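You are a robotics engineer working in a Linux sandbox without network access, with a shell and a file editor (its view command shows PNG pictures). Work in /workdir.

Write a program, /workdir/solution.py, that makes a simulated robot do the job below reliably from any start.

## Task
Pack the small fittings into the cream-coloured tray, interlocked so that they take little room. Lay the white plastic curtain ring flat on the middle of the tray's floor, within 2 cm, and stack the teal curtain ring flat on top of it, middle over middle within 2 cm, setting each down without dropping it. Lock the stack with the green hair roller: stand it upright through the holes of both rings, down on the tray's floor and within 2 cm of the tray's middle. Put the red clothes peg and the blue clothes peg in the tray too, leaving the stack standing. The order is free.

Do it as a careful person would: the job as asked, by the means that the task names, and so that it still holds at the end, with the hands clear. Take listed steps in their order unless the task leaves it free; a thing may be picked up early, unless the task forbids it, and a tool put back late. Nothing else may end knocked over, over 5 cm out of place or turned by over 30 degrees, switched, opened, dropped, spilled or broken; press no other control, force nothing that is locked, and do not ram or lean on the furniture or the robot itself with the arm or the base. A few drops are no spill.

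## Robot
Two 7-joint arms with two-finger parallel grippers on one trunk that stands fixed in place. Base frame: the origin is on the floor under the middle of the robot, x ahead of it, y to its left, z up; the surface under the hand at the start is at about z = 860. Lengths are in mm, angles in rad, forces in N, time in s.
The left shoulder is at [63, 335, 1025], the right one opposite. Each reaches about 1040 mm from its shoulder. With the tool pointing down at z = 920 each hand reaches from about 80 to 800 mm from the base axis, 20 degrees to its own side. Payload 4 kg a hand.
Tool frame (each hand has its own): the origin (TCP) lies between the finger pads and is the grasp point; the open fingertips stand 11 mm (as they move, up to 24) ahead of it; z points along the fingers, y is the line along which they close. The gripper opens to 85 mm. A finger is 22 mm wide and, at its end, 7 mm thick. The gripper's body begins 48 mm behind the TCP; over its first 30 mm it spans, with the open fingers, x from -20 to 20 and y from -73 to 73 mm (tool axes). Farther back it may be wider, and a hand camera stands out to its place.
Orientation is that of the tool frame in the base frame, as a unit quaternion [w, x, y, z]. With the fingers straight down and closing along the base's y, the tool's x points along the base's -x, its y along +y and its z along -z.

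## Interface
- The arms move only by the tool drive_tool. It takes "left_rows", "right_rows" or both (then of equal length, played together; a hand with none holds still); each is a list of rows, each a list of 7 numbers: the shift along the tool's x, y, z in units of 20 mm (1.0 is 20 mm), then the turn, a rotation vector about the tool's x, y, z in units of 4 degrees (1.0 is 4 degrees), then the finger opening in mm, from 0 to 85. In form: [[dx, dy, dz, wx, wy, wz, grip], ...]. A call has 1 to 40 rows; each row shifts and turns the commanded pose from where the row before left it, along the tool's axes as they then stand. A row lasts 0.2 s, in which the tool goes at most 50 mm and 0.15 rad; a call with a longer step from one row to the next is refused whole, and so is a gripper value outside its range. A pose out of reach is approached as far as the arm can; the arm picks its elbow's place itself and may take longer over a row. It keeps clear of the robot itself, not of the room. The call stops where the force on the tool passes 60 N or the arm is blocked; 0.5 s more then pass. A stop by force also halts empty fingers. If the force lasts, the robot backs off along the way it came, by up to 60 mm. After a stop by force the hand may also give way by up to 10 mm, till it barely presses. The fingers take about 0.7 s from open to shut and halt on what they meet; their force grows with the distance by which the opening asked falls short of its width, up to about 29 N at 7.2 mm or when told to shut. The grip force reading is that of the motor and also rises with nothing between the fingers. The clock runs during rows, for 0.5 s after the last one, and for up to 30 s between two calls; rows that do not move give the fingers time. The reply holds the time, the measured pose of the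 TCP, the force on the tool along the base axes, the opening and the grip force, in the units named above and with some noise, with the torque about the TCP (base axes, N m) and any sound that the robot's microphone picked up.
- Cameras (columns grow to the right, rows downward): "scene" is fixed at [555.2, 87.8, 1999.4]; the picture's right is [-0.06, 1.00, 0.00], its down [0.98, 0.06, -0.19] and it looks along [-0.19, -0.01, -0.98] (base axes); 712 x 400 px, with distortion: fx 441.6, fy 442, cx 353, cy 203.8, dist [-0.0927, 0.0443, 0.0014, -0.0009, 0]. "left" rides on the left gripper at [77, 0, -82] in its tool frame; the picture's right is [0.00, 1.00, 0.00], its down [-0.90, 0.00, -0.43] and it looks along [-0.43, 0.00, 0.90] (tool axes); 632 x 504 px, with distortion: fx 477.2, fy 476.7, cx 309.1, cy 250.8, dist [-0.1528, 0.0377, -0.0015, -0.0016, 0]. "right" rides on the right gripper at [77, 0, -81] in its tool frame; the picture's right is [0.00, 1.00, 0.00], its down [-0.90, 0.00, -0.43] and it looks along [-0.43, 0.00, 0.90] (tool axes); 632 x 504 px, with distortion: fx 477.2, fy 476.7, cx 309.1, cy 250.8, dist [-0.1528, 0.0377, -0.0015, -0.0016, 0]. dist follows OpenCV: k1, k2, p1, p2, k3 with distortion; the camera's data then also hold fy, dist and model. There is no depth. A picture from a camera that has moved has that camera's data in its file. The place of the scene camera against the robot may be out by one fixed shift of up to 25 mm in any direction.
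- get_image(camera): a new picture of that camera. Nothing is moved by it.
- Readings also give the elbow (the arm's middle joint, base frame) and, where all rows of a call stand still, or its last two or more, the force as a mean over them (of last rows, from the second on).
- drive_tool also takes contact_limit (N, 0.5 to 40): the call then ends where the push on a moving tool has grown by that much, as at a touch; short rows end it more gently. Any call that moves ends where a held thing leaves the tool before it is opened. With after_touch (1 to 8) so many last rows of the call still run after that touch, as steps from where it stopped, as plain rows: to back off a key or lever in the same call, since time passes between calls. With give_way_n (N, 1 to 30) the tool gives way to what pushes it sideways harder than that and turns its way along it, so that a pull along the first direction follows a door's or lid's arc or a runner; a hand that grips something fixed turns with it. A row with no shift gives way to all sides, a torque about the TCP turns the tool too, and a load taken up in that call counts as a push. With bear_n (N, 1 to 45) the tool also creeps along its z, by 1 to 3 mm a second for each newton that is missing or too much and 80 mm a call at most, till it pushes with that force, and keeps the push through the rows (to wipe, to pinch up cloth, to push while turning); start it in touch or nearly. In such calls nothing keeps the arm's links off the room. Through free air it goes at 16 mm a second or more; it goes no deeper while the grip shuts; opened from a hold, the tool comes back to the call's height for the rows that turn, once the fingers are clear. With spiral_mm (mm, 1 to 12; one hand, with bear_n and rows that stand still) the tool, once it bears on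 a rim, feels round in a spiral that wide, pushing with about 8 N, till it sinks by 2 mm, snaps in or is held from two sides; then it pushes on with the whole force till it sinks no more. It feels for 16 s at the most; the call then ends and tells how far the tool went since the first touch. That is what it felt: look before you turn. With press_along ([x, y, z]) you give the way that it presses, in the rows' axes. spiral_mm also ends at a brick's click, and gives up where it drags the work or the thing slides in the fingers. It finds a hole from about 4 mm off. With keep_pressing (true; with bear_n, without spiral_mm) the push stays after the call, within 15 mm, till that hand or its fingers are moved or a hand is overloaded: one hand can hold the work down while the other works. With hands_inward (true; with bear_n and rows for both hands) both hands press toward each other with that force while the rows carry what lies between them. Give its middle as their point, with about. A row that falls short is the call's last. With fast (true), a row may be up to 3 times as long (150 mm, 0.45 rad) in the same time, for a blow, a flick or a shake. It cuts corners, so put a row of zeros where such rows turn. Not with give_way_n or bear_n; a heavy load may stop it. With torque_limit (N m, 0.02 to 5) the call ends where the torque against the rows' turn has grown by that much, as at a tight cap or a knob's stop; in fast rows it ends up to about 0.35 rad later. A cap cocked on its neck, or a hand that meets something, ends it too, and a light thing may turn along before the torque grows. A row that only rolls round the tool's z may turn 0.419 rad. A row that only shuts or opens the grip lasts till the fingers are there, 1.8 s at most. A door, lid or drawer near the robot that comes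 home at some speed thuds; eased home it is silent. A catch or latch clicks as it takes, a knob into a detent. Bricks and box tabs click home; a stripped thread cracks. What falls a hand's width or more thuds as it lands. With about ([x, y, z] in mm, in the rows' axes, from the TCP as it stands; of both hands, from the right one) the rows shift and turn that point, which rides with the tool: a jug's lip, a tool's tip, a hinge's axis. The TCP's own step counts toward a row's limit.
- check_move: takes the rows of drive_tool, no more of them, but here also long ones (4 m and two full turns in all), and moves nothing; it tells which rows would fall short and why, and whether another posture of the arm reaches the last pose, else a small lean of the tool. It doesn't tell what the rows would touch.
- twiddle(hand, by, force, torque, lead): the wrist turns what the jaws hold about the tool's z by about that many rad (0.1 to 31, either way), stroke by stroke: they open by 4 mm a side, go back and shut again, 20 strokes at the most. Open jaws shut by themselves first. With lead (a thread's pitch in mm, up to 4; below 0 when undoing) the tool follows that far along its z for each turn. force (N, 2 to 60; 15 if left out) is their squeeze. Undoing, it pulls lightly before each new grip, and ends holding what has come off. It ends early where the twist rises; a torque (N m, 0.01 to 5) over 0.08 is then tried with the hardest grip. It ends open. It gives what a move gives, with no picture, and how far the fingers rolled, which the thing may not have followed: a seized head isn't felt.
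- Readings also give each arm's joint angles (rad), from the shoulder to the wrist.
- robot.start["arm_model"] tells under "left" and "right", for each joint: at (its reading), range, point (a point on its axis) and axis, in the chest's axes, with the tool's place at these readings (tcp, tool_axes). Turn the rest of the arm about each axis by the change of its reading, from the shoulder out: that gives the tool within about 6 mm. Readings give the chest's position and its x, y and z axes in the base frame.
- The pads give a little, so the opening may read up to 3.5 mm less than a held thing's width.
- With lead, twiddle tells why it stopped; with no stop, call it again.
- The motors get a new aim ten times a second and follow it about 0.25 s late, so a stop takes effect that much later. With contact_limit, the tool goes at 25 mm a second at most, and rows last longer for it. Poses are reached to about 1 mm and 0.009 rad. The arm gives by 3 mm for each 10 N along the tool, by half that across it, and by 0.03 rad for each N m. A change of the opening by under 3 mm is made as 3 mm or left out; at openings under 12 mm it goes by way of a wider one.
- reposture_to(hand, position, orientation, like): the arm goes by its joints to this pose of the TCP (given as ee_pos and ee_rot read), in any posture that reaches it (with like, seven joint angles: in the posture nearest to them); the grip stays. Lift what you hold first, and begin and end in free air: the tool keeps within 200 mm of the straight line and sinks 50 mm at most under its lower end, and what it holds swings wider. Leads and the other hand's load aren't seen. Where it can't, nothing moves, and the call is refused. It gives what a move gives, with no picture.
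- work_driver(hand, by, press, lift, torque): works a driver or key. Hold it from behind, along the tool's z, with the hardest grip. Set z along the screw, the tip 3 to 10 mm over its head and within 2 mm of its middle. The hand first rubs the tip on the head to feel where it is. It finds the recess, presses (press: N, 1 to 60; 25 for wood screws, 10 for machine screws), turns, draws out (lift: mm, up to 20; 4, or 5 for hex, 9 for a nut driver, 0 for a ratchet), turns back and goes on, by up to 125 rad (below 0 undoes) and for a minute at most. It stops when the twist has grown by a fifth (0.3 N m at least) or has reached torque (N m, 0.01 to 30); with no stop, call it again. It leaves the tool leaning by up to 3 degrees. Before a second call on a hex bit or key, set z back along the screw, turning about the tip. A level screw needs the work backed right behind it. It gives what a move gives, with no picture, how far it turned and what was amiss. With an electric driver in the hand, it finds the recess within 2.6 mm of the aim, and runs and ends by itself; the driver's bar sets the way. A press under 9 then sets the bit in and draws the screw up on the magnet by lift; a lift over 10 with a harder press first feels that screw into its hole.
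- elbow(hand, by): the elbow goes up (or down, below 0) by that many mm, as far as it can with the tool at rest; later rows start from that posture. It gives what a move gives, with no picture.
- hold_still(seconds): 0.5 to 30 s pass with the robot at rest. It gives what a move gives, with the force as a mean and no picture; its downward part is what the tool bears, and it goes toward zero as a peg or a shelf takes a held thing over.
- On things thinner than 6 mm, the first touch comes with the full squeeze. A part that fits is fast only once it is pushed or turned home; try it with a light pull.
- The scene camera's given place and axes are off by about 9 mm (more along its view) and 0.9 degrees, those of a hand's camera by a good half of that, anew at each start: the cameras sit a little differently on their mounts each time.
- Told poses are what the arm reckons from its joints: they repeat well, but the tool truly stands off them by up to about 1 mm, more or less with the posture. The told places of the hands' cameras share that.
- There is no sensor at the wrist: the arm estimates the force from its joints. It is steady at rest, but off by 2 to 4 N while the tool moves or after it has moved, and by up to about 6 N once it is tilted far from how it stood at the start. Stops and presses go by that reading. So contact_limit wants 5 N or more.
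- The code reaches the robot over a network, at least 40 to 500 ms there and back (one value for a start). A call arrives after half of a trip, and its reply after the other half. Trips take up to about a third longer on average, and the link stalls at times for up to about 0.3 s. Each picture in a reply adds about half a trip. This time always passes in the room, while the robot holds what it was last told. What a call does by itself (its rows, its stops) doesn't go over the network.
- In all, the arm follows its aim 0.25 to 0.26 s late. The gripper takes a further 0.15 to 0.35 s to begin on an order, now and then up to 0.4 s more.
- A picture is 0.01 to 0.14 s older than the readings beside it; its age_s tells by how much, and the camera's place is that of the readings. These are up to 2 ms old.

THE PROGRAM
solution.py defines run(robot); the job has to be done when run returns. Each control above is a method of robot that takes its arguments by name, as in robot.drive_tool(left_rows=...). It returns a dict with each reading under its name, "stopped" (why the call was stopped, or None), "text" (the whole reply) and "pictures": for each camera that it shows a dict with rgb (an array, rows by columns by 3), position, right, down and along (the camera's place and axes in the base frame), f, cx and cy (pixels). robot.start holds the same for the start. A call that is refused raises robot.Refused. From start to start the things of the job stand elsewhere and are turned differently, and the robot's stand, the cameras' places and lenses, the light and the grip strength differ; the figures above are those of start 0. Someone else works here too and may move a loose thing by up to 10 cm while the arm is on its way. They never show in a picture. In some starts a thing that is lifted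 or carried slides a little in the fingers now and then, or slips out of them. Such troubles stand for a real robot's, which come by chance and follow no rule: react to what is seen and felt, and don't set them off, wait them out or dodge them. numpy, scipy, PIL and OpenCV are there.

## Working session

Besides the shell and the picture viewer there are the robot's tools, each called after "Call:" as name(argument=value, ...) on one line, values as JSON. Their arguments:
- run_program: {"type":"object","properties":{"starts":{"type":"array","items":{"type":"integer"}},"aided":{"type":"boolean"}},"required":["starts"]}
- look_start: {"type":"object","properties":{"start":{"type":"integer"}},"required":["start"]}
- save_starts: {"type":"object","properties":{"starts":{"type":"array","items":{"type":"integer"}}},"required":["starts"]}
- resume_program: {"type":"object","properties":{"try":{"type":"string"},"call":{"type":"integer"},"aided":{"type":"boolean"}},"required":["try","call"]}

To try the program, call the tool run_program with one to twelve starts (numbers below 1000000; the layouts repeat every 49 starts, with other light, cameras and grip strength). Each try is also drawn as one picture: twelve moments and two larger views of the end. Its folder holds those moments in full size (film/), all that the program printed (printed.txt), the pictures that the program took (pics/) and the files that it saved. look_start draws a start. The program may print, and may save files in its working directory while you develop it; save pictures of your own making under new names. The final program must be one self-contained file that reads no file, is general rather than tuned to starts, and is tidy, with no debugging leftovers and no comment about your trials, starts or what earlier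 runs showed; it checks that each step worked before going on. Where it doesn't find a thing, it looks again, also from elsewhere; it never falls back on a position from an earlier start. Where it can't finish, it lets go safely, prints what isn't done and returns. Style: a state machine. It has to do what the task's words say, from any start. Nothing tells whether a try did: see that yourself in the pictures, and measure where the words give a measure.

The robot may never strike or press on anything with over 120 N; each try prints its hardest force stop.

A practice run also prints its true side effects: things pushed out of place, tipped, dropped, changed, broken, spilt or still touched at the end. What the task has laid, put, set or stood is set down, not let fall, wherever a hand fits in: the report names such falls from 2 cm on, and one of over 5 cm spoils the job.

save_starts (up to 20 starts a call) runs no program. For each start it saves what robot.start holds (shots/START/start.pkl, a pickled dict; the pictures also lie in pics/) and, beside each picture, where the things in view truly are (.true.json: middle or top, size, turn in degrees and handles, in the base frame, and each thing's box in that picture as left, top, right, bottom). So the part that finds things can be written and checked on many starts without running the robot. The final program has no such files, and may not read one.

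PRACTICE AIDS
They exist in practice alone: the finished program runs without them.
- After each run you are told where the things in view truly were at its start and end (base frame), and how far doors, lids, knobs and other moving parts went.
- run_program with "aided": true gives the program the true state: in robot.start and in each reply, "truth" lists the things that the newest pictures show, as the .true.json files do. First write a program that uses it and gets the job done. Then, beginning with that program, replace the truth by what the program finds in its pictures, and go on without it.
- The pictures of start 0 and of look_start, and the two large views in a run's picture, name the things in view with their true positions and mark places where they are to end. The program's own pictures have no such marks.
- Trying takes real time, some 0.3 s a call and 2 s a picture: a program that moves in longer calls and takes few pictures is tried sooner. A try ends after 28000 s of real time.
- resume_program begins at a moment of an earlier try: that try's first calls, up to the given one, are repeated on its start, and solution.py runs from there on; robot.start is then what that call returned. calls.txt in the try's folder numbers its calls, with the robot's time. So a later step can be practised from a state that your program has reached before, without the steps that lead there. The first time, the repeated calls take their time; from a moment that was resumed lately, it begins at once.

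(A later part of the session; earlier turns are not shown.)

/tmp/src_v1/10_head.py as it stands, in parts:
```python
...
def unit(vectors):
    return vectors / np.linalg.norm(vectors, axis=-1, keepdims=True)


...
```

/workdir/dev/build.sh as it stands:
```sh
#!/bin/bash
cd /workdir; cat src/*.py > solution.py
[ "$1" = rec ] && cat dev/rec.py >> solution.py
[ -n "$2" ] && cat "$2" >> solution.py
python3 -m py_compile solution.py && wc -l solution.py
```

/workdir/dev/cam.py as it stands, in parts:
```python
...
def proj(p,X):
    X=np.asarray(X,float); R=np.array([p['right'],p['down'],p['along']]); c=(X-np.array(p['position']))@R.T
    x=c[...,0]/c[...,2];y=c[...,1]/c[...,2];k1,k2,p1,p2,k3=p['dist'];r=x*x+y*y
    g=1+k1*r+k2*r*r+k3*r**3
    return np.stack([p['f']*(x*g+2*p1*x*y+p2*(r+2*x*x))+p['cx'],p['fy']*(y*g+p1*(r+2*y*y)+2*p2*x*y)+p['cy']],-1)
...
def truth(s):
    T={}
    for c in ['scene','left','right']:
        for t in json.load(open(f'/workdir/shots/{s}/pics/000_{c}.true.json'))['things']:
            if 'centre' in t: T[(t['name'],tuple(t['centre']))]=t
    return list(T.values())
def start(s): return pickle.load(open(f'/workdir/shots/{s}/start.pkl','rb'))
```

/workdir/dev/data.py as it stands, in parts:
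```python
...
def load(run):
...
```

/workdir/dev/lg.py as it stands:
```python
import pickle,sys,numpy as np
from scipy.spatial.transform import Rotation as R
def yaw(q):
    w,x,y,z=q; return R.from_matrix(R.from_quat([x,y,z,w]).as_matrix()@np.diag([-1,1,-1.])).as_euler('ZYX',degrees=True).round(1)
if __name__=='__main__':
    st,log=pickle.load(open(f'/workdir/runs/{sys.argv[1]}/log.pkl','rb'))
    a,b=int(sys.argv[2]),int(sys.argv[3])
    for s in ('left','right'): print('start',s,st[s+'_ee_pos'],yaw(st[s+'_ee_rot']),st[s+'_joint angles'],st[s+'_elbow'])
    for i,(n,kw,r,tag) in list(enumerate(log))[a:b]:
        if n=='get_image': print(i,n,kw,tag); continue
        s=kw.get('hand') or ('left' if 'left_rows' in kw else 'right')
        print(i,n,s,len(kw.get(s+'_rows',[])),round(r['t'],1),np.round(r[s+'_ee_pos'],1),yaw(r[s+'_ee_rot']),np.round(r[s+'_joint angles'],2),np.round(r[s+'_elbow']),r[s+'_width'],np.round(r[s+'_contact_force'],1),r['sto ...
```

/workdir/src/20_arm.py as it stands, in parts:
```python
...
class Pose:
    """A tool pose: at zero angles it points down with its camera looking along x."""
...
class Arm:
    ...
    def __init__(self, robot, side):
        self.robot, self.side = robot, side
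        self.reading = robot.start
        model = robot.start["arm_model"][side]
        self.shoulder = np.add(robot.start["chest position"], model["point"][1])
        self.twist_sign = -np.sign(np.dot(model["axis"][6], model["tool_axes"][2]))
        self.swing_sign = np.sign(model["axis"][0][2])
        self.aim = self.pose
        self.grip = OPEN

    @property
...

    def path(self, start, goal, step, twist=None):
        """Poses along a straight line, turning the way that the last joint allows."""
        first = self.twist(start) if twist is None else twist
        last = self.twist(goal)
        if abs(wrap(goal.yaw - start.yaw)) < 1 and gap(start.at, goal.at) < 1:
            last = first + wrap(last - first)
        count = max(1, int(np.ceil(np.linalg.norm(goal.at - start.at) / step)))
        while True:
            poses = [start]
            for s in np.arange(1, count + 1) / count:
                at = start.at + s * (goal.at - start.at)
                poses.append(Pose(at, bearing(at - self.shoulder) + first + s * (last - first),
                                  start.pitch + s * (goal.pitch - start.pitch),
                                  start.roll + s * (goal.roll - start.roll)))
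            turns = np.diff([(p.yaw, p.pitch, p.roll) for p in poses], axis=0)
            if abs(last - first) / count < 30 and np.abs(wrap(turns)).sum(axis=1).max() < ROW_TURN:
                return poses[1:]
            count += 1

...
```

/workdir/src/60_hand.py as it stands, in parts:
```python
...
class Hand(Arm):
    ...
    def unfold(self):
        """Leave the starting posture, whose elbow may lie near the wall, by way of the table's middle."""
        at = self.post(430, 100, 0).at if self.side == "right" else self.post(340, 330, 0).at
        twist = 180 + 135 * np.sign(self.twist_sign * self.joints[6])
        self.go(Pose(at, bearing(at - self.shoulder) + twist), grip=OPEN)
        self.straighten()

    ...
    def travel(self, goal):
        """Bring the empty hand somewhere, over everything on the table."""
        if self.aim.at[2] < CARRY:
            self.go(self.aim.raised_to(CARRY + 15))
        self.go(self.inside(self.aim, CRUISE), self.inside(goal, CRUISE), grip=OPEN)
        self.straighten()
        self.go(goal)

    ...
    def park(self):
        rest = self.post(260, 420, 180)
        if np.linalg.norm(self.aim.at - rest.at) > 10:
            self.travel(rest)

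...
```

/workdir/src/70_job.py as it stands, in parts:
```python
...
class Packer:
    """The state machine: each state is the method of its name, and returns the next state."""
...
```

```bash
cd /workdir; dev/py dev/lg.py 013_start4 72 106 | grep -v get_image | cut -c1-230; sed -n '/\[98\]/,/\[105\]/p' runs/013_start4/debug.txt | cut -c1-150; dev/py - <<'EOF'
import pickle
st,log=pickle.load(open('/workdir/runs/013_start4/log.pkl','rb'))
m=st['arm_model']['right']
for k,v in m.items(): print(k,v)
EOF
```

```text
start left [348.7, 141.7, 1184.5] [0. 0. 0.] [0.599, 0.08, 0.028, 1.332, -0.002, 1.73, 2.571] [90.9, 314.9, 1444.0]
start right [438.8, -137.8, 1133.8] [-0.1  0.   0. ] [0.089, 0.314, -0.56, 1.25, 0.166, 1.623, 2.522] [187.2, -324.9, 1426.0]
73 drive_tool right 4 155.9 [ 326.9 -200.1 1120. ] [-46.2   0.1   0.3] [ 0.53 -0.04  0.09  1.66 -0.    1.52  1.89] [  47. -344. 1445.] 85.2 [-1.3  1.  -0.4] 
74 drive_tool right 3 158.4 [ 256.4 -221.9 1114.2] [-46.2  -0.1  -1.2] [ 0.6  -0.2   0.07  1.82  0.02  1.55  1.81] [  -7. -382. 1437.] 85.2 [-0.6 -0.6 -1.1] stopped in row 3 (right hand): the arm was blocked (upper arm on somethin
75 drive_tool right 5 161.0 [ 371.4  -89.5 1119.7] [-58.8  -0.1  -0.2] [ 0.67  0.19  0.02  1.41 -0.    1.55  1.46] [ 126. -284. 1438.] 85.2 [-0.4 -0.7  0.1] 
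76 drive_tool right 1 162.7 [ 371.2  -88.4 1119.7] [-58.8  -0.1  -0.2] [ 0.68  0.19  0.02  1.4  -0.    1.55  1.46] [ 126. -284. 1438.] 85.2 [-0.8 -0.7  0.7] 
78 drive_tool right 1 164.2 [ 396.9  -72.4 1120.2] [-58.8  -0.1  -0.2] [ 0.67  0.27  0.02  1.31 -0.    1.57  1.47] [ 151. -266. 1431.] 85.2 [-1.6  0.  -1.6] 
80 drive_tool right 2 165.8 [ 355.3  -62.9 1120.5] [-58.7  -0.2  -0. ] [ 0.73  0.2  -0.01  1.39  0.    1.55  1.38] [ 127. -278. 1437.] 85.2 [-1.1  1.6 -0.6] 
82 drive_tool right 34 176.0 [ 359.4 -314.8 1119.3] [48.5 -0.   0.4] [ 0.39 -0.04  0.33  1.66  0.01  1.52 -2.35] [  48. -341. 1445.] 85.2 [ 0.3  2.3 -1.1] 
83 reposture_to right 0 178.1 [ 359.4 -314.7 1120.2] [48.7  0.   0.3] [ 0.13 -0.03  0.08  1.66 -0.    1.52 -2.34] [  47. -337. 1445.] 85.2 [-0.5  1.3 -0.5] 
84 drive_tool right 4 179.7 [ 227.4 -324.4 1119.4] [48.7 -0.2  0.2] [ 0.02 -0.36  0.    1.9  -0.    1.6  -2.31] [ -87. -339. 1419.] 85.2 [ 0.5  1.1 -2.2] 
86 drive_tool right 1 181.1 [ 205.8 -304.6 1120.1] [48.6  0.2 -0.5] [ 0.03 -0.41 -0.08  1.92 -0.02  1.63 -2.39] [-107. -340. 1411.] 85.2 [ 1.4  0.3 -0.6] 
88 drive_tool right 2 182.7 [ 208.5 -346.5 1120.3] [48.7 -0.4  0.2] [ 0.04 -0.41  0.09  1.92  0.03  1.63 -2.25] [-106. -341. 1411.] 85.2 [-0.9  1.7 -1. ] 
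90 drive_tool right 15 187.7 [ 242.1 -319.6 1046.9] [106.8  -0.    0.2] [ 0.22 -0.3   0.11  2.1   0.03  1.35 -1.39] [ -60. -362. 1427.] 85.2 [-1.   0.4 -0.2] stopped in row 9 (right hand): the arm was blocked (upper arm on somethi
91 drive_tool right 8 190.9 [ 422.9 -174.4 1119.5] [121.2   0.    0.3] [ 0.39  0.2  -0.02  1.4   0.    1.55 -1.43] [ 138. -304. 1437.] 85.2 [ 0.3  0.1 -0.6] 
92 drive_tool right 1 192.6 [ 422.9 -174.3 1119.7] [121.2   0.    0.3] [ 0.39  0.2  -0.02  1.4   0.    1.55 -1.43] [ 138. -304. 1437.] 85.2 [-0.6  1.2 -0.7] 
94 drive_tool right 1 194.1 [ 397.4 -189.7 1120.1] [ 1.212e+02 -1.000e-01 -1.000e-01] [ 0.38  0.12 -0.02  1.49  0.    1.53 -1.42] [ 109. -316. 1442.] 85.2 [-0.3  0.8 -0.8] 
96 drive_tool right 2 195.7 [ 438.7 -199.6 1120. ] [1.212e+02 1.000e-01 1.000e-01] [ 0.33  0.21  0.01  1.39 -0.    1.55 -1.35] [ 144. -307. 1437.] 85.2 [-1.2  1.6 -1. ] 
98 drive_tool right 11 201.3 [ 358.8 -315.  1120.1] [48.5 -0.   0.1] [ 0.22 -0.04  0.17  1.66  0.01  1.52 -2.35] [  46. -339. 1445.] 85.2 [0.7 0.3 0.1] 
99 drive_tool right 4 203.0 [ 229.4 -324.6 1119.3] [48.4 -0.1 -0. ] [ 0.25 -0.36  0.13  1.9   0.04  1.6  -2.42] [ -82. -371. 1419.] 85.2 [ 0.1  1.2 -1.6] 
101 drive_tool right 1 204.4 [ 206.9 -304.7 1120.3] [48.5 -0.1 -0.2] [ 0.25 -0.41  0.04  1.92  0.02  1.63 -2.5 ] [-100. -376. 1411.] 85.2 [ 0.9 -0.4 -0.5] 
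103 drive_tool right 2 206.0 [ 209.9 -346.2 1120.2] [48.4 -0.1  0.3] [ 0.25 -0.42  0.19  1.92  0.07  1.63 -2.37] [-102. -377. 1410.] 85.2 [-0.5  1.9  1.6] 
105 drive_tool right 21 211.5 [ 336.1 -439.6 1120. ] [180.   0.   0.] [ 0.16 -0.06  0.51  1.67  0.03  1.52  0.34] [  38. -340. 1445.] 85.2 [ 0.3  2.9 -0.3] 
[98] tray <tray [ 397.4 -131.9  864. ] y148 s1.00> <red peg [424.5 -83.3 870. ] y149 s1.22> 
[98] CHOOSE blue peg
[98] INSPECT blue peg
[105] CHOOSE blue peg
at [0.08901, 0.31468, -0.56077, 1.25, 0.16616, 1.62246, 2.52148]
range [[-3.05433, 3.05433], [-2.19911, 2.19911], [-3.05433, 3.05433], [0.03491, 2.53073], [-3.05433, 3.05433], [-2.04204, 2.04204], [-3.05433, 3.05433]]
point [[60.0, -330.0, -128.4], [60.5, -335.4, 0.0], [125.9, -335.9, 200.1], [187.1, -325.0, 401.2], [352.9, -199.2, 412.8], [439.0, -137.7, 418.2], [438.9, -137.7, 250.8]]
axis [[0.0, 0.0, 1.0], [-0.0888, 0.996, 0.0], [-0.3083, -0.0275, -0.9509], [-0.579, 0.7986, 0.1646], [-0.8135, -0.5793, -0.0511], [-0.58, 0.8146, -0.0006], [0.0001, 0.0008, 1.0]]
slides [False, False, False, False, False, False, False]
tcp [438.9, -137.8, 108.7]
tool_axes [[-1.0, 0.0014, 0.0001], [0.0014, 1.0, -0.0008], [-0.0001, -0.0008, -1.0]]
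```

View /workdir/runs/013_start4/film.png

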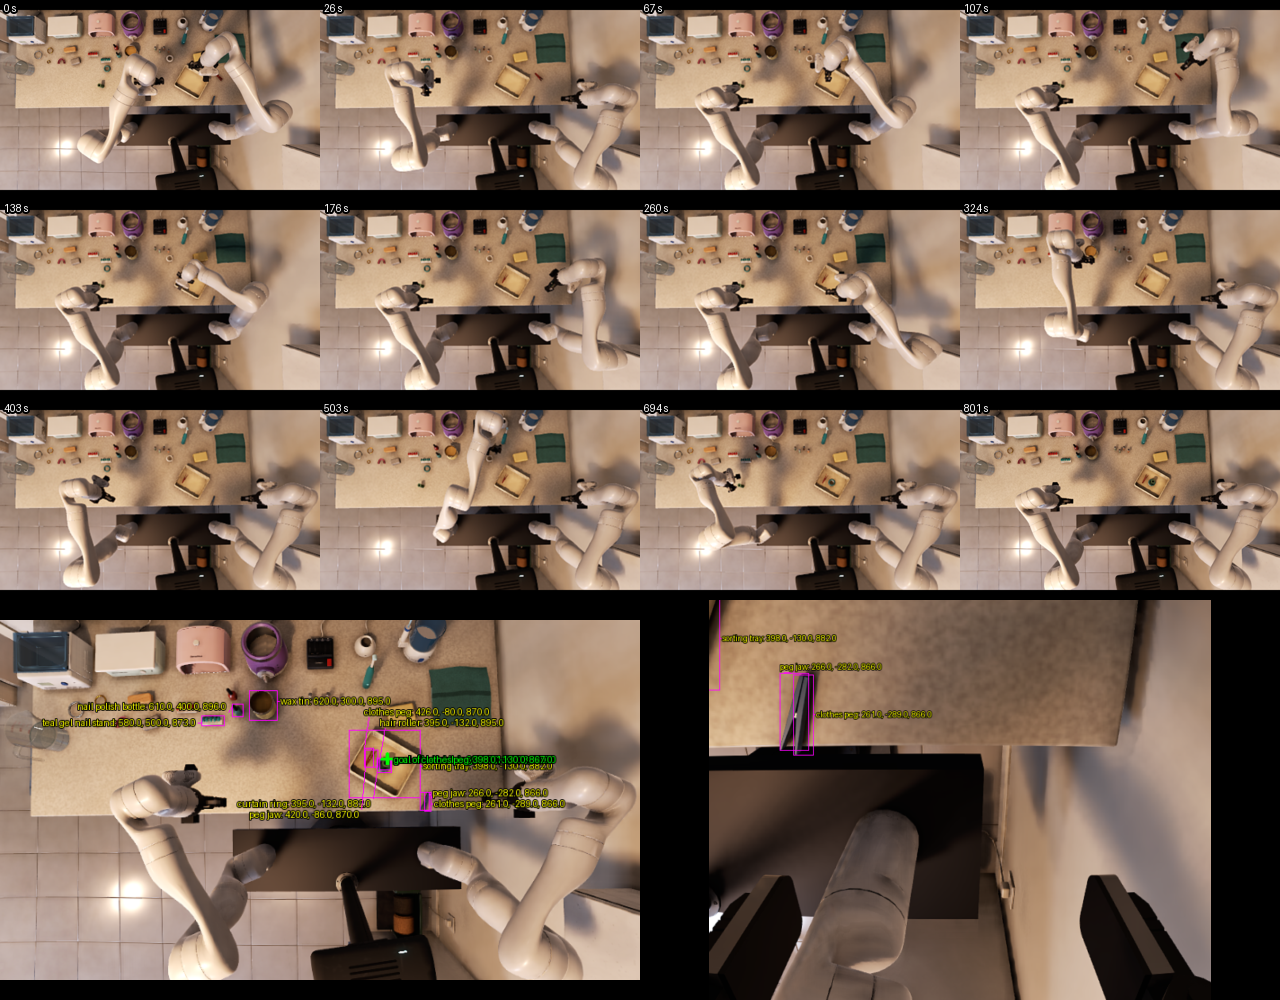

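```bash
cd /workdir; ls runs/013_start4/film/ runs/013_start4/pics | head -40; cat dev/cam.py | head -30
```

```text
runs/013_start4/film/:
00_0s.png
01_26s.png
02_67s.png
03_107s.png
04_138s.png
05_176s.png
06_260s.png
07_324s.png
08_403s.png
09_503s.png
10_694s.png
11_801s.png

runs/013_start4/pics:
000_left.json
000_left.png
000_right.json
000_right.png
000_scene.json
000_scene.png
015_left.json
015_left.png
017_left.json
017_left.png
020_left.json
020_left.png
022_left.json
022_left.png
026_left.json
026_left.png
033_right.json
033_right.png
035_right.json
035_right.png
039_right.json
039_right.png
043_right.json
043_right.png
046_right.json
import numpy as np,cv2,json,pickle
def proj(p,X):
    X=np.asarray(X,float); R=np.array([p['right'],p['down'],p['along']]); c=(X-np.array(p['position']))@R.T
    x=c[...,0]/c[...,2];y=c[...,1]/c[...,2];k1,k2,p1,p2,k3=p['dist'];r=x*x+y*y
    g=1+k1*r+k2*r*r+k3*r**3
    return np.stack([p['f']*(x*g+2*p1*x*y+p2*(r+2*x*x))+p['cx'],p['fy']*(y*g+p1*(r+2*y*y)+2*p2*x*y)+p['cy']],-1)
def rect(p,z=860,x=(100,900),y=(-800,700),s=2.5):
    X,Y=np.meshgrid(np.arange(x[1],x[0],-s),np.arange(y[1],y[0],-s),indexing='ij')
    uv=proj(p,np.stack([X,Y,X*0+z],-1)).astype('f4')
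    return cv2.remap(p['rgb'],uv[...,0],uv[...,1],cv2.INTER_LINEAR)
def truth(s):
    T={}
    for c in ['scene','left','right']:
        for t in json.load(open(f'/workdir/shots/{s}/pics/000_{c}.true.json'))['things']:
            if 'centre' in t: T[(t['name'],tuple(t['centre']))]=t
    return list(T.values())
def start(s): return pickle.load(open(f'/workdir/shots/{s}/start.pkl','rb'))
```

```bash
cd /workdir; dev/py - <<'EOF'
import cv2,numpy as np
f=[cv2.imread(f'/workdir/runs/013_start4/film/{n}.png') for n in ('00_0s','04_138s','05_176s','02_67s')]
print(f[0].shape)
h,w=f[0].shape[:2]
cv2.imwrite('/workdir/view/a.png',np.hstack([cv2.resize(i[h//4:,w*2//3:],None,fx=1.6,fy=1.6) for i in f]))
# the wall side in many starts
ims=[cv2.imread(f'/workdir/shots/{s}/pics/000_scene.png')[150:,520:] for s in range(24)]
cv2.imwrite('/workdir/view/b.png',np.vstack([np.hstack(ims[i*8:i*8+8]) for i in range(3)]))
EOF
```

```text
(400, 640, 3)
```

View /workdir/view/a.png

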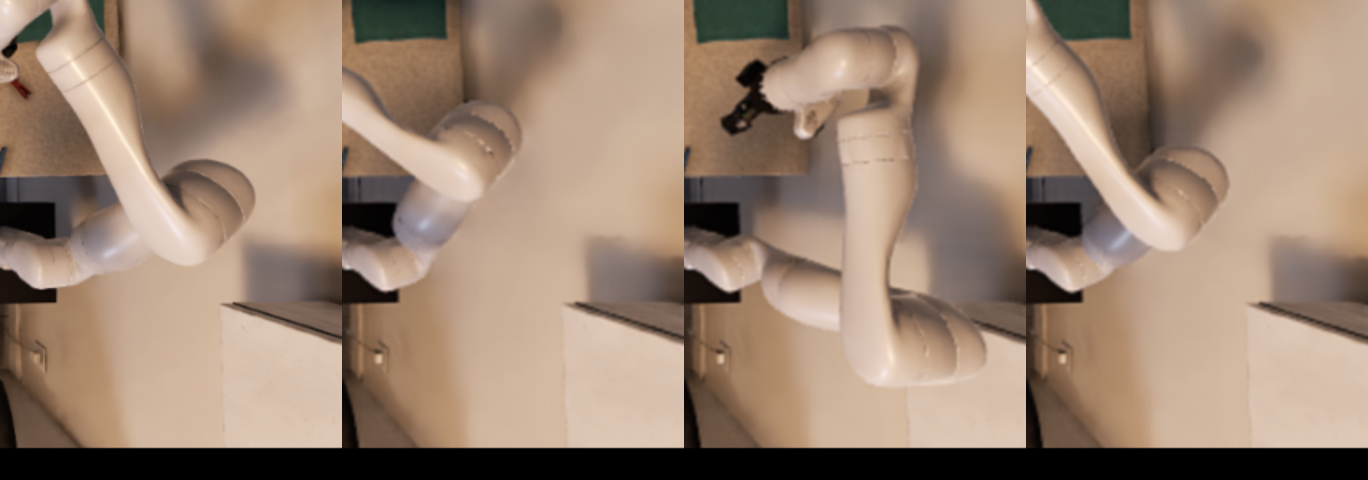

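View /workdir/view/b.png

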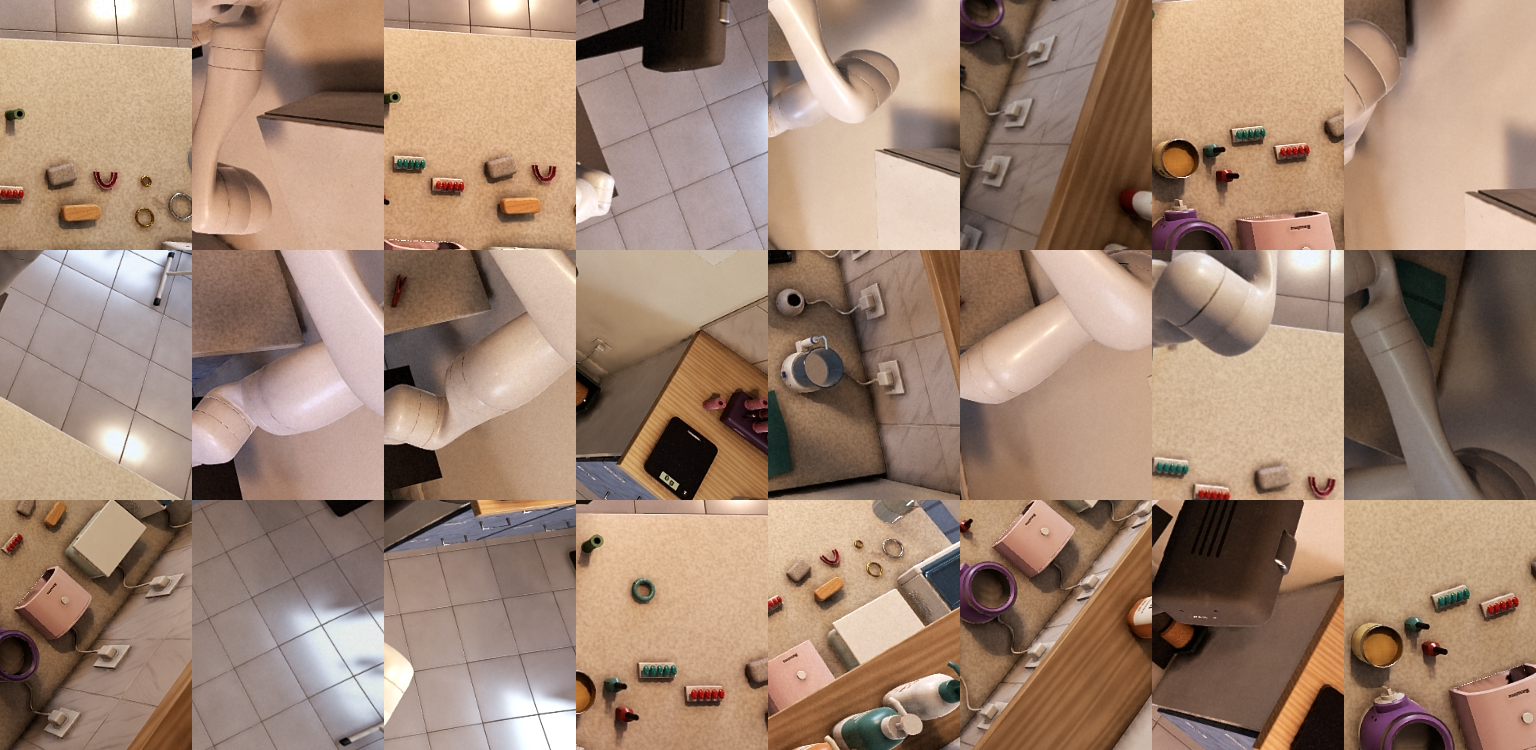

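```bash
cd /workdir; dev/py - <<'EOF'
import cv2,numpy as np
from cam import *
np.set_printoptions(precision=0,suppress=True)
off={}
for s in range(30):
    T=truth(s); 
    ref={'electric toothbrush':(700,-80),'wax tin':(620,300),'bath sponge':(580,-200),'teal gel nail stand':(580,500)}
    o=[np.array(t['centre'][:2])-ref[t['name']] for t in T if t['name'] in ref]
    off[s]=o[0] if o else None
    p=start(s)['pictures']['scene']
    print(s,off[s],np.array(p['position']),end=' | ')
ims=[]
for s in (1,4,7):
    im=cv2.imread(f'/workdir/shots/{s}/pics/000_scene.png'); ims.append(cv2.resize(im[200:,520:],None,fx=2.5,fy=2.5))
cv2.imwrite('/workdir/view/a.png',np.hstack(ims))
EOF
```

```text
0 [ 50. -50.] [ 555.   88. 1999.] | 1 [ 50. -50.] [ 265.  -97. 1975.] | 2 [0. 0.] [ 512.   22. 1979.] | 3 [  50. -100.] [ 389.  -56. 2238.] | 4 [0. 0.] [ 215.   60. 1958.] | 5 [  0. -50.] [ 525. -342. 1914.] | 6 [  0. -50.] [ 621. -208. 2009.] | 7 [0. 0.] [ 240.  -75. 1941.] | 8 [ 50. -50.] [ 624.  180. 1897.] | 9 [  0. -50.] [ -40.  -14. 1815.] | 10 [  0. -50.] [  77.    0. 1865.] | 11 [-50. -50.] [ -56.  363. 2226.] | 12 [-50.   0.] [ 240. -330. 2230.] | 13 [   0. -100.] [ -71.  -85. 1892.] | 14 [  0. -50.] [ 374.   20. 1966.] | 15 [   0. -100.] [ 154.  -51. 1903.] | 16 [0. 0.] [ 438.  -59. 2032.] | 17 [   0. -100.] [ 378.  179. 1940.] | 18 [-50. -50.] [ 321.  188. 1906.] | 19 [ 50. -50.] [ 600.  -56. 1948.] | 20 [0. 0.] [ 834.  -43. 2213.] | 21 [  0. -50.] [ 563. -285. 2222.] | 22 [-50.   0.] [ 117.  268. 1945.] | 23 [ 50. -50.] [ 434. -120. 1927.] | 24 [  50. -100.] [ 539. -233. 2200.] | 25 [ 50. -50.] [ 617. -126. 1934.] | 26 [  0. -50.] [  92. -376. 1878.] | 27 [  0. -50.] [ 461.   62. 1908.] | 28 [  0. -50.] [ 472.  100. 1958.] | 29 [-50.   0.] [ 150. -103. 1873.] | 
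```

View /workdir/view/a.png

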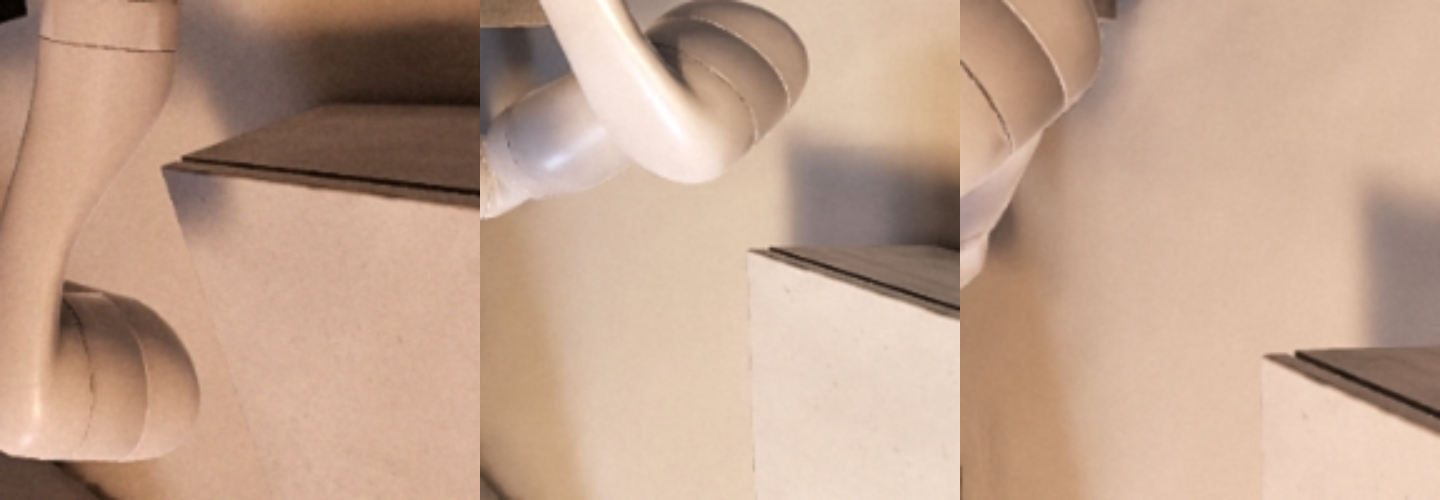

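```bash
cd /workdir; dev/py - <<'EOF'
import cv2,numpy as np
from cam import *
from scipy.optimize import least_squares
np.set_printoptions(precision=0,suppress=True)
off={1:(50,-50,0),4:(0,0,0),7:(0,0,0)}
P={s:start(s)['pictures']['scene'] for s in off}
px={1:(585.2,266.8),4:(627.2,300.4),7:(641.2,342)}
r=least_squares(lambda X:np.concatenate([proj(P[s],X+off[s])-px[s] for s in off]),[0,-500,1400.]); print(r.x,r.fun)
r=least_squares(lambda X:proj(P[1],np.array([X[0],-600,X[1]])+off[1])-(651.2,241.2),[0,1400.]); print(r.x)
for y in (-430,-450,-470):
  for s in off:
    r=least_squares(lambda X:proj(P[s],np.array([X[0],y,X[1]])+off[s])-px[s],[0,1400.]); print(y,s,r.x,end=';')
  print()
import pickle,glob
# all right-arm postures seen in the runs: elbow housing position
from scipy.spatial.transform import Rotation as R
def fk(m,q):
    pts=[np.array(p) for p in m['point']]; ax=[np.array(a) for a in m['axis']]
    for j in range(7):
        Rm=R.from_rotvec(ax[j]/np.linalg.norm(ax[j])*(q[j]-m['at'][j])).as_matrix()
        for k in range(j+1,7): pts[k]=pts[j]+Rm@(pts[k]-pts[j]); ax[k]=Rm@ax[k]
    return np.array(pts)+[0,0,1025],np.array(ax)
st,log=pickle.load(open('/workdir/runs/013_start4/log.pkl','rb'))
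m=st['arm_model']['right']
for i in (73,74,84,86,90,99,101,103):
    r=log[i][2]; p,a=fk(m,r['right_joint angles']); print(i,p[3],(a[3]*100),p[3]-100*a[3],r['stopped'] is not None)
for i in range(37):
    r=log[i][2]
    if log[i][0]!='get_image' and 'right_rows' in log[i][1]: p,a=fk(m,r['right_joint angles']); print(i,r['right_ee_pos'],p[3],p[3]-100*a[3])
EOF
```

```text
[  34. -494. 1231.] [  4. -11.  -5.  -9.  -2.  12.]
[  30. 1269.]
-430 1 [  38. 1312.];-430 4 [  42. 1328.];-430 7 [  82. 1342.];
-450 1 [  29. 1277.];-450 4 [  35. 1302.];-450 7 [  73. 1309.];
-470 1 [  20. 1242.];-470 4 [  28. 1276.];-470 7 [  64. 1275.];
73 [  47. -344. 1445.] [-43.  90.   0.] [  90. -434. 1445.] False
74 [  -6. -382. 1437.] [-51.  86.   1.] [  44. -468. 1436.] True
84 [ -86. -339. 1419.] [ -2. 100.   0.] [ -84. -439. 1419.] False
86 [-107. -340. 1411.] [-10.  99.  -3.] [ -98. -439. 1414.] False
90 [ -60. -362. 1427.] [-11.  99.   3.] [ -49. -461. 1424.] True
99 [ -82. -372. 1419.] [-13.  99.   4.] [ -69. -471. 1415.] False
101 [-100. -376. 1412.] [-21.  98.   2.] [ -79. -473. 1410.] False
103 [-102. -377. 1411.] [-8. 99.  8.] [ -94. -477. 1403.] False
4 [430.4, -100.1, 1119.2] [ 196. -308. 1423.] [ 260. -383. 1406.]
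6 [336.0, -452.4, 1120.1] [  44. -337. 1446.] [   5. -429. 1444.]
8 [259.3, -419.9, 1119.3] [ -38. -316. 1434.] [ -73. -410. 1430.]
23 [360.2, -380.4, 1120.1] [  50. -336. 1446.] [  34. -435. 1445.]
25 [439.6, -379.7, 1120.9] [ 129. -333. 1440.] [ 113. -431. 1443.]
27 [479.7, -300.3, 1120.2] [ 166. -303. 1431.] [ 165. -402. 1440.]
30 [430.0, -60.1, 1119.5] [ 203. -277. 1417.] [ 271. -350. 1403.]
33 [480.2, -230.3, 1119.7] [ 179. -322. 1429.] [ 207. -418. 1424.]
35 [335.5, -452.8, 1120.1] [  44. -333. 1446.] [   4. -425. 1445.]
36 [259.7, -419.9, 1119.8] [ -40. -324. 1434.] [ -73. -419. 1428.]
```

```bash
cd /workdir; cat > dev/ik.py <<'EOF'
import pickle,glob,numpy as np
from scipy.spatial.transform import Rotation as R
np.set_printoptions(precision=2,suppress=True,linewidth=170)
def fk(m,q):
    pts=np.array(m['point']+[m['tcp']]); ax=np.array(m['axis']+m['tool_axes'])
    for j in range(7):
        Rm=R.from_rotvec(ax[j]/np.linalg.norm(ax[j])*(q[j]-m['at'][j])).as_matrix()
        pts[j+1:]=pts[j]+(pts[j+1:]-pts[j])@Rm.T; ax[j+1:]=ax[j+1:]@Rm.T
    return pts+[0,0,1025],ax
def jac(p,a): return np.r_[np.cross(a[:7],p[7]-p[:7]).T/1000,a[:7].T]
def sim(m,q,rows,W=np.ones(7),sub=2):
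    q=np.array(q,float); out=[]
    for r in rows:
        for _ in range(sub):
            p,a=fk(m,q); T=a[7:].T; J=jac(p,a)*W
            q+=W*(np.linalg.pinv(J)@np.r_[T@np.array(r[:3])*.02,T@np.radians(4*np.array(r[3:6]))]/sub)
        out.append(q.copy())
    return out
def moves(side,pat='013*'):
    for f in sorted(glob.glob(f'/workdir/runs/{pat}/log.pkl')):
        st,log=pickle.load(open(f,'rb')); m=st['arm_model'][side]; last=st
        for i,(n,kw,r,tag) in enumerate(log):
            if n=='get_image' or 'refused' in r: continue
            if n=='drive_tool' and side+'_rows' in kw and not r['stopped']: yield f.split('/')[-2],i,m,last[side+'_joint angles'],kw[side+'_rows'],r[side+'_joint angles']
            last=r
if __name__=='__main__':
    M=[x for x in moves('right') if len(x[4])>=6 and np.abs(np.array(x[3])-x[5]).max()>.5]
    print(len(M)); E=[]
    for run,i,m,q0,rows,q1 in M[::3]:
        q=sim(m,q0,rows)[-1]; e=fk(m,q)[0][3]-fk(m,q1)[0][3]; E.append(np.linalg.norm(e))
        if len(E)<16: print(run,i,len(rows),np.array(q1)-q0,q-q1,e.round())
    print(np.percentile(E,[50,90,100]))
EOF
dev/py dev/ik.py
```

```text
192
013_start1 4 12 [ 0.63  0.39 -0.49 -0.16  0.2  -0.17  0.26] [-0.   -0.03 -0.02  0.04 -0.02 -0.02 -0.03] [-12.  -2.   4.]
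013_start1 27 12 [ 0.29  0.09  0.12 -0.12 -0.03  0.03 -1.74] [ 0.01  0.    0.01 -0.   -0.01 -0.    0.01] [ 2.  1. -0.]
013_start1 34 24 [-0.27 -0.33  0.38  0.38  0.   -0.05 -2.23] [ 0.03 -0.02  0.01  0.02  0.    0.   -0.01] [-7. -0. -0.]
013_start1 67 6 [ 0.04  0.04 -0.05 -0.53  0.01  0.49  0.1 ] [ 0.01 -0.01  0.01  0.02 -0.01 -0.   -0.  ] [-5. -1.  1.]
013_start1 88 15 [ 0.77  0.25 -0.19 -0.4   0.05  0.5  -1.05] [ 0.01 -0.   -0.    0.01  0.01 -0.   -0.01] [-1.  1.  0.]
013_start1 130 9 [ 0.17 -0.09  0.15  0.62 -0.02 -0.52 -1.1 ] [ 0.02 -0.    0.01  0.    0.    0.   -0.01] [-2.  1.  0.]
013_start1 180 14 [ 0.6   0.58 -0.43 -0.61  0.13  0.05  0.18] [-0.   -0.02 -0.04  0.05 -0.   -0.02 -0.04] [-9. -2.  3.]
013_start1 211 8 [-0.27 -0.2   0.65  0.17  0.06  0.02  1.44] [-0.04 -0.01 -0.02  0.02 -0.01 -0.01  0.01] [-3.  2. -1.]
013_start1 219 35 [ 0.55 -0.28  1.    0.54 -0.27 -0.15 -4.3 ] [-0.01 -0.01 -0.03  0.01  0.01 -0.01 -0.03] [-3. -5.  2.]
013_start1 232 12 [ 0.08 -0.09  0.3   0.6  -0.11 -0.52 -1.35] [ 0.01 -0.01  0.01  0.01 -0.01  0.    0.  ] [-2. -0.  1.]
013_start1 258 27 [ 0.68  0.12  0.52 -0.14 -0.18  0.06 -3.7 ] [-0.02  0.01 -0.02 -0.02  0.    0.   -0.  ] [ 4.  2. -2.]
013_start16 24 12 [ 0.27  0.21  0.01 -0.18 -0.01 -0.03  1.32] [-0.01 -0.01 -0.02  0.01  0.   -0.   -0.02] [-3.  1. -0.]
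013_start16 32 10 [-0.53 -0.05 -0.16  0.09  0.02 -0.03  1.67] [ 0.02  0.01  0.   -0.02  0.01  0.01 -0.01] [ 6.  2. -2.]
013_start16 61 24 [ 0.62 -0.14  0.4   0.24 -0.26 -0.11 -2.41] [-0.01  0.   -0.02 -0.01  0.01 -0.   -0.01] [ 2. -0. -1.]
013_start16 88 11 [-0.08 -0.02  0.16  0.5  -0.03 -0.49 -1.22] [-0.01 -0.01 -0.02  0.01  0.    0.   -0.01] [-6. -1.  0.]
[ 6.17 14.24 26.8 ]
```

```bash
cd /workdir; cat > dev/t.py <<'EOF'
from ik import *
off={0:(50,-50),1:(50,-50),2:(0,0),3:(50,-100),4:(0,0),6:(0,-50),12:(-50,0),16:(0,0),25:(50,-50)}
P=[]
for run,i,m,q0,rows,q1 in moves('right','01[23]*'):
    if len(rows)<3: continue
    qs=np.array(sim(m,q0,rows,sub=1)); qs+=np.linspace(0,1,len(qs))[:,None]*(q1-qs[-1])
    ox,oy=off[int(run.split('start')[1])]; wall=-600+oy; best=(999,)
    for q in qs:
        p,a=fk(m,q); h=p[3]-65*a[3]*np.sign(a[3][1]); P.append(np.r_[p[3],h])
        cab=np.hypot(max(h[0]-35-ox,0),max(h[1]-wall-112,0))-48; w=h[1]-wall-48
        best=min(best,(min(cab,w),cab<w,p[3].round()),key=lambda t:t[0])
    if best[0]<22: print(run,i,len(rows),np.round(best[0]),best[1:],q1[2])
P=np.array(P); print(P.min(0),P.max(0))
EOF
dev/py dev/t.py | tail -40
```

```text
012_start12 149 27 8.0 (np.True_, array([   1., -374., 1439.])) 0.654
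012_start12 235 8 4.0 (np.True_, array([ -13., -371., 1437.])) 0.564
012_start12 257 19 22.0 (np.True_, array([  14., -361., 1442.])) 0.648
012_start12 446 8 5.0 (np.True_, array([ -14., -371., 1437.])) 0.557
013_start16 166 8 20.0 (np.True_, array([  -6., -357., 1440.])) 0.398
013_start2 110 6 5.0 (np.True_, array([  -3., -379., 1438.])) 0.173
013_start2 244 8 18.0 (np.True_, array([ -12., -357., 1439.])) 0.408
013_start4 91 8 19.0 (np.True_, array([ -34., -356., 1434.])) -0.019
013_start4 99 4 4.0 (np.True_, array([ -82., -372., 1419.])) 0.127
013_start4 105 21 6.0 (np.True_, array([ -66., -369., 1425.])) 0.51
013_start4 129 8 19.0 (np.True_, array([  -6., -357., 1440.])) 0.396
[ -86.45 -504.23 1262.76  -93.79 -526.92 1242.6 ] [ 405.35  -96.19 1445.82  413.77 -125.98 1448.38]
```

```bash
cd /workdir; cat > dev/t.py <<'EOF'
from cam import *
np.set_printoptions(precision=2,suppress=True,linewidth=170)
for s in range(30):
    st=start(s); print(s,np.round(st['right_ee_pos']),np.array(st['right_joint angles'])[[0,1,2,6]],np.round(st['right_elbow']),'| L',np.round(st['left_ee_pos']),np.array(st['left_joint angles'])[[0,1,2,6]])
print(st['arm_model']['left']['axis'])
EOF
dev/py dev/t.py; dev/py - <<'EOF'
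import pickle,glob,numpy as np
for f in sorted(glob.glob('/workdir/runs/013*/log.pkl'))[:3]:
    st,log=pickle.load(open(f,'rb')); last=st
    for i,(n,kw,r,tag) in enumerate(log):
        if n in('reposture_to','elbow') and i<200:
            s=kw['hand']; print(n[:5],s[0],np.round(last[s+'_joint angles'][:3],2),np.round(kw.get('like',[0]*3)[:3],2),np.round(r[s+'_joint angles'][:3],2) if 'refused' not in r else r['refused'], round(r['t']-last['t'],1))
        if n!='get_image' and 'refused' not in r: last=r
    break
EOF
```

```text
0 [ 355. -124. 1158.] [ 0.55  0.11 -0.06  2.53] [ 103. -310. 1443.] | L [ 348.  144. 1188.] [ 0.51  0.08 -0.07  2.56]
1 [ 333. -429. 1196.] [-0.46 -0.04 -0.1  -2.78] [  42. -327. 1445.] | L [ 457.  -51. 1143.] [ 0.75  0.63 -0.04  2.37]
2 [ 413. -203. 1162.] [-0.24  0.21 -0.75  2.65] [ 140. -357. 1437.] | L [ 370.   67. 1163.] [0.71 0.23 0.02 2.44]
3 [ 400. -428. 1142.] [ 0.89  0.31  1.61 -2.45] [ 155. -233. 1423.] | L [ 460.   -2. 1158.] [ 0.57  0.56 -0.29  2.36]
4 [ 439. -138. 1134.] [ 0.09  0.31 -0.56  2.52] [ 187. -325. 1426.] | L [ 349.  142. 1184.] [0.6  0.08 0.03 2.57]
5 [ 370. -397. 1204.] [ 1.17  0.24  1.82 -2.56] [ 114. -235. 1431.] | L [ 460.  -10. 1184.] [ 0.66  0.59 -0.12  2.41]
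6 [ 346. -419. 1191.] [-0.28 -0.02  0.03 -2.84] [  48. -332. 1445.] | L [ 376.  -26. 1226.] [0.94 0.47 0.23 2.36]
7 [ 456.  -61. 1134.] [ 0.5   0.41 -0.17  2.49] [ 211. -255. 1410.] | L [ 438.  322. 1118.] [ 1.04  0.35  1.46 -2.75]
8 [ 400. -228. 1130.] [-0.7   0.34 -1.39  2.48] [ 155. -425. 1424.] | L [ 352.  132. 1188.] [ 0.52  0.1  -0.09  2.54]
9 [ 321. -195. 1202.] [ 0.71 -0.04  0.22  2.66] [  52. -344. 1445.] | L [ 541.   55. 1096.] [ 0.4   0.63 -0.29  2.53]
10 [ 399. -228. 1160.] [-0.55  0.21 -1.06  2.65] [ 126. -380. 1438.] | L [ 449.   99. 1127.] [ 0.3   0.36 -0.38  2.5 ]
11 [ 343. -422. 1213.] [-0.13 -0.02  0.18 -2.83] [  51. -334. 1445.] | L [ 459.  -26. 1150.] [ 0.62  0.6  -0.28  2.33]
12 [ 414. -201. 1129.] [-0.49  0.33 -1.18  2.48] [ 169. -399. 1425.] | L [ 450.   92. 1096.] [ 0.32  0.37 -0.36  2.49]
13 [ 363. -282. 1166.] [ 1.91 -0.39  1.22  2.5 ] [ 120. -473. 1416.] | L [ 376.   17. 1226.] [0.86 0.37 0.15 2.41]
14 [ 348. -142. 1159.] [ 0.17  0.09 -0.45  2.52] [  98. -329. 1444.] | L [ 314.  207. 1215.] [ 0.95 -0.07  0.46  2.65]
15 [ 418. -194. 1096.] [-0.5   0.39 -1.25  2.4 ] [ 191. -412. 1416.] | L [ 435.  150. 1128.] [-0.03  0.31 -0.69  2.51]
16 [ 379. -475. 1152.] [ 0.56  0.12  1.15 -2.56] [ 113. -307. 1442.] | L [ 399.  368. 1168.] [ 1.84 -0.41  1.4   2.77]
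17 [ 354. -413. 1183.] [-0.24 -0.02  0.04 -2.86] [  52. -334. 1446.] | L [ 459.   30. 1187.] [ 0.55  0.51 -0.22  2.44]
18 [ 331. -319. 1204.] [ 1.83 -0.5   0.99  2.41] [ 117. -518. 1397.] | L [ 370.   73. 1152.] [ 0.52  0.22 -0.23  2.4 ]
19 [ 420. -186. 1148.] [-0.09  0.22 -0.61  2.63] [ 149. -344. 1436.] | L [ 345.  150. 1211.] [ 0.54  0.08 -0.02  2.58]
20 [ 374.  -43. 1135.] [0.76 0.27 0.04 2.41] [ 144. -257. 1431.] | L [ 353.  295. 1188.] [ 1.76 -0.33  1.17  2.6 ]
21 [ 394. -237. 1128.] [-0.79  0.38 -1.51  2.44] [ 159. -445. 1418.] | L [ 451.   92. 1096.] [ 0.28  0.38 -0.41  2.47]
22 [ 446. -110. 1096.] [ 0.22  0.35 -0.44  2.5 ] [ 200. -305. 1421.] | L [ 380.  261. 1195.] [ 0.17  0.04 -0.04  2.93]
23 [ 379. -499. 1128.] [ 0.    0.11  0.57 -2.58] [ 110. -336. 1443.] | L [ 376.  -11. 1226.] [ 0.69  0.46 -0.32  2.23]
24 [ 413. -201. 1158.] [-0.24  0.22 -0.77  2.64] [ 142. -358. 1437.] | L [ 439.  138. 1131.] [ 0.19  0.29 -0.4   2.57]
25 [ 364. -282. 1170.] [ 2.15 -0.62  1.07  2.19] [ 197. -527. 1371.] | L [ 441.  131. 1096.] [ 0.08  0.33 -0.58  2.49]
26 [ 417. -441. 1155.] [ 0.63  0.24  1.25 -2.56] [ 151. -275. 1432.] | L [ 459.   30. 1168.] [ 0.58  0.48 -0.12  2.46]
27 [ 387. -381. 1158.] [ 1.87 -0.6   1.18  2.57] [ 138. -550. 1375.] | L [ 376.  -19. 1226.] [0.86 0.45 0.07 2.33]
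28 [ 388. -247. 1150.] [-0.84  0.37 -1.57  2.46] [ 149. -447. 1419.] | L [ 359.  114. 1161.] [ 0.59  0.13 -0.04  2.51]
29 [ 396. -234. 1131.] [-0.73  0.3  -1.35  2.54] [ 140. -416. 1429.] | L [ 453.   75. 1096.] [ 0.39  0.39 -0.29  2.47]
[[0.0, 0.0, -1.0], [0.3824, 0.924, 0.0], [0.3555, -0.1471, 0.923], [0.61, 0.7847, -0.1099], [0.7872, -0.616, -0.0289], [0.6163, 0.7875, 0.0007], [-0.0003, 0.0011, -1.0]]
repos l [-0.06 -0.03  0.36] [-0.41 -0.03  0.  ] [-0.38 -0.02  0.04] 2.6
repos r [ 0.17  0.35 -0.59] [0.56 0.35 0.  ] [ 0.51  0.3  -0.07] 2.1
repos l [-0.07  0.32 -0.44] [0.24 0.32 0.  ] [ 0.21  0.28 -0.03] 1.9
repos l [-0.06 -0.04  0.36] [-0.41 -0.04  0.  ] [-0.38 -0.02  0.04] 1.8
repos r [0.11 0.17 0.3 ] [-0.12  0.17  0.  ] [-0.11  0.16  0.03] 1.6
repos r [-0.07  0.31 -0.43] [0.24 0.31 0.  ] [ 0.18  0.29 -0.06] 1.8
repos r [-0.09 -0.05  0.32] [-0.4  -0.05  0.  ] [-0.31 -0.04  0.11] 1.7
repos r [ 0.21  0.36 -0.41] [0.48 0.36 0.  ] [ 0.46  0.33 -0.01] 1.8
repos r [-0.04  0.02  0.35] [-0.36  0.02  0.  ] [-0.04  0.02  0.35] 1.7
repos r [-0.1  -0.04  0.31] [-0.4  -0.04  0.  ] [-0.33 -0.04  0.09] 1.6
repos r [ 0.2   0.36 -0.41] [0.48 0.36 0.  ] [ 0.43  0.33 -0.05] 2.5
repos r [-0.01 -0.05  0.39] [-0.4  -0.05  0.  ] [-0.22 -0.04  0.19] 1.8
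repos l [ 0.15  0.04 -0.58] [0.74 0.04 0.  ] [ 0.49  0.02 -0.24] 3.0
repos l [ 0.36 -0.2   0.51] [-0.27 -0.2   0.  ] [-0.2  -0.16  0.08] 2.4
```

```bash
cd /workdir; python3 - <<'EOF'
import re
p='src/20_arm.py'; s=open(p).read()
s=s.replace('''        self.swing_sign = np.sign(model["axis"][0][2])
''','''        self.swing_sign = np.sign(model["axis"][0][2])
        self.model = (np.array(model["at"]), np.add(robot.start["chest position"], model["point"] + [model["tcp"]]),
                      unit(np.array(model["axis"] + model["tool_axes"], float)))
''')
s=s.replace('''    def path(self, start''','''    def chain(self, joints):
        """Points on the joints' axes with the TCP last, and those axes with the tool's three last."""
        rest, points, axes = map(np.copy, self.model)
        for j, angle in enumerate(joints - rest):
            spin = cv2.Rodrigues(axes[j] * angle)[0].T
            points[j + 1:] = points[j] + (points[j + 1:] - points[j]) @ spin
            axes[j + 1:] = axes[j + 1:] @ spin
        return points, axes

    def course(self, joints, poses, locked=()):
        """The postures in which the arm takes these poses; it moves its joints as little as it can."""
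        postures = []
        for pose in poses:
            points, axes = self.chain(joints)
            rates = np.c_[np.cross(axes[:7], points[7] - points[:7]), axes[:7]]
            rates[list(locked)] = 0
            error = np.r_[pose.at - points[7], Rotation.from_matrix(pose.axes @ axes[7:]).as_rotvec()]
            joints = joints + error @ np.linalg.pinv(rates)
            postures.append(joints)
        return np.array(postures)

    def path(self, start''')
open(p,'w').write(s)
EOF
cat > /tmp/exp.py <<'EOF'

def _run(robot):
    P=Packer(robot); L,Rt=P.hands
    for h in P.hands: h.unfold(); h.park()
    h=Rt
    def rep(pose,q3):
        q=h.joints; 
        for s in np.linspace(0,1,6)[1:]:
            q=q.copy(); q[0]+=(q3-q[2])*s; q[2]+=(q3-q[2])*s
            q=h.course(q,[pose]*4,(2,))[-1]
        t=h.reading['t']; a=h.joints
        try: h.reading=robot.reposture_to(hand=h.side,position=pose.at.tolist(),like=q.tolist(),orientation=Rotation.from_matrix(pose.axes).as_quat()[[3,0,1,2]].tolist())
        except robot.Refused as e: print('refused',e); return
        h.aim=pose
        print(np.round(a[:3],2).tolist(),np.round(q[:3],2).tolist(),np.round(h.joints[:3],2).tolist(),round(h.reading['t']-t,1),round(float(np.linalg.norm(h.chain((a+h.joints)/2)[0][7]-pose.at))),np.round(h.pose.at-pose.at,1))
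    for at in ((330,-190,1120),(360,-190,1120),(400,-170,1120),(300,-290,1120),(500,-100,1000)):
        pose=Pose(np.array(at,float),150.); h.travel(pose); print(at)
        for q3 in (-.8,-.4,0,.4): rep(pose,q3)
    print(h.reading['text'][-400:])
EOF
dev/build.sh rec /tmp/exp.py
```

```text
1724 solution.py
```

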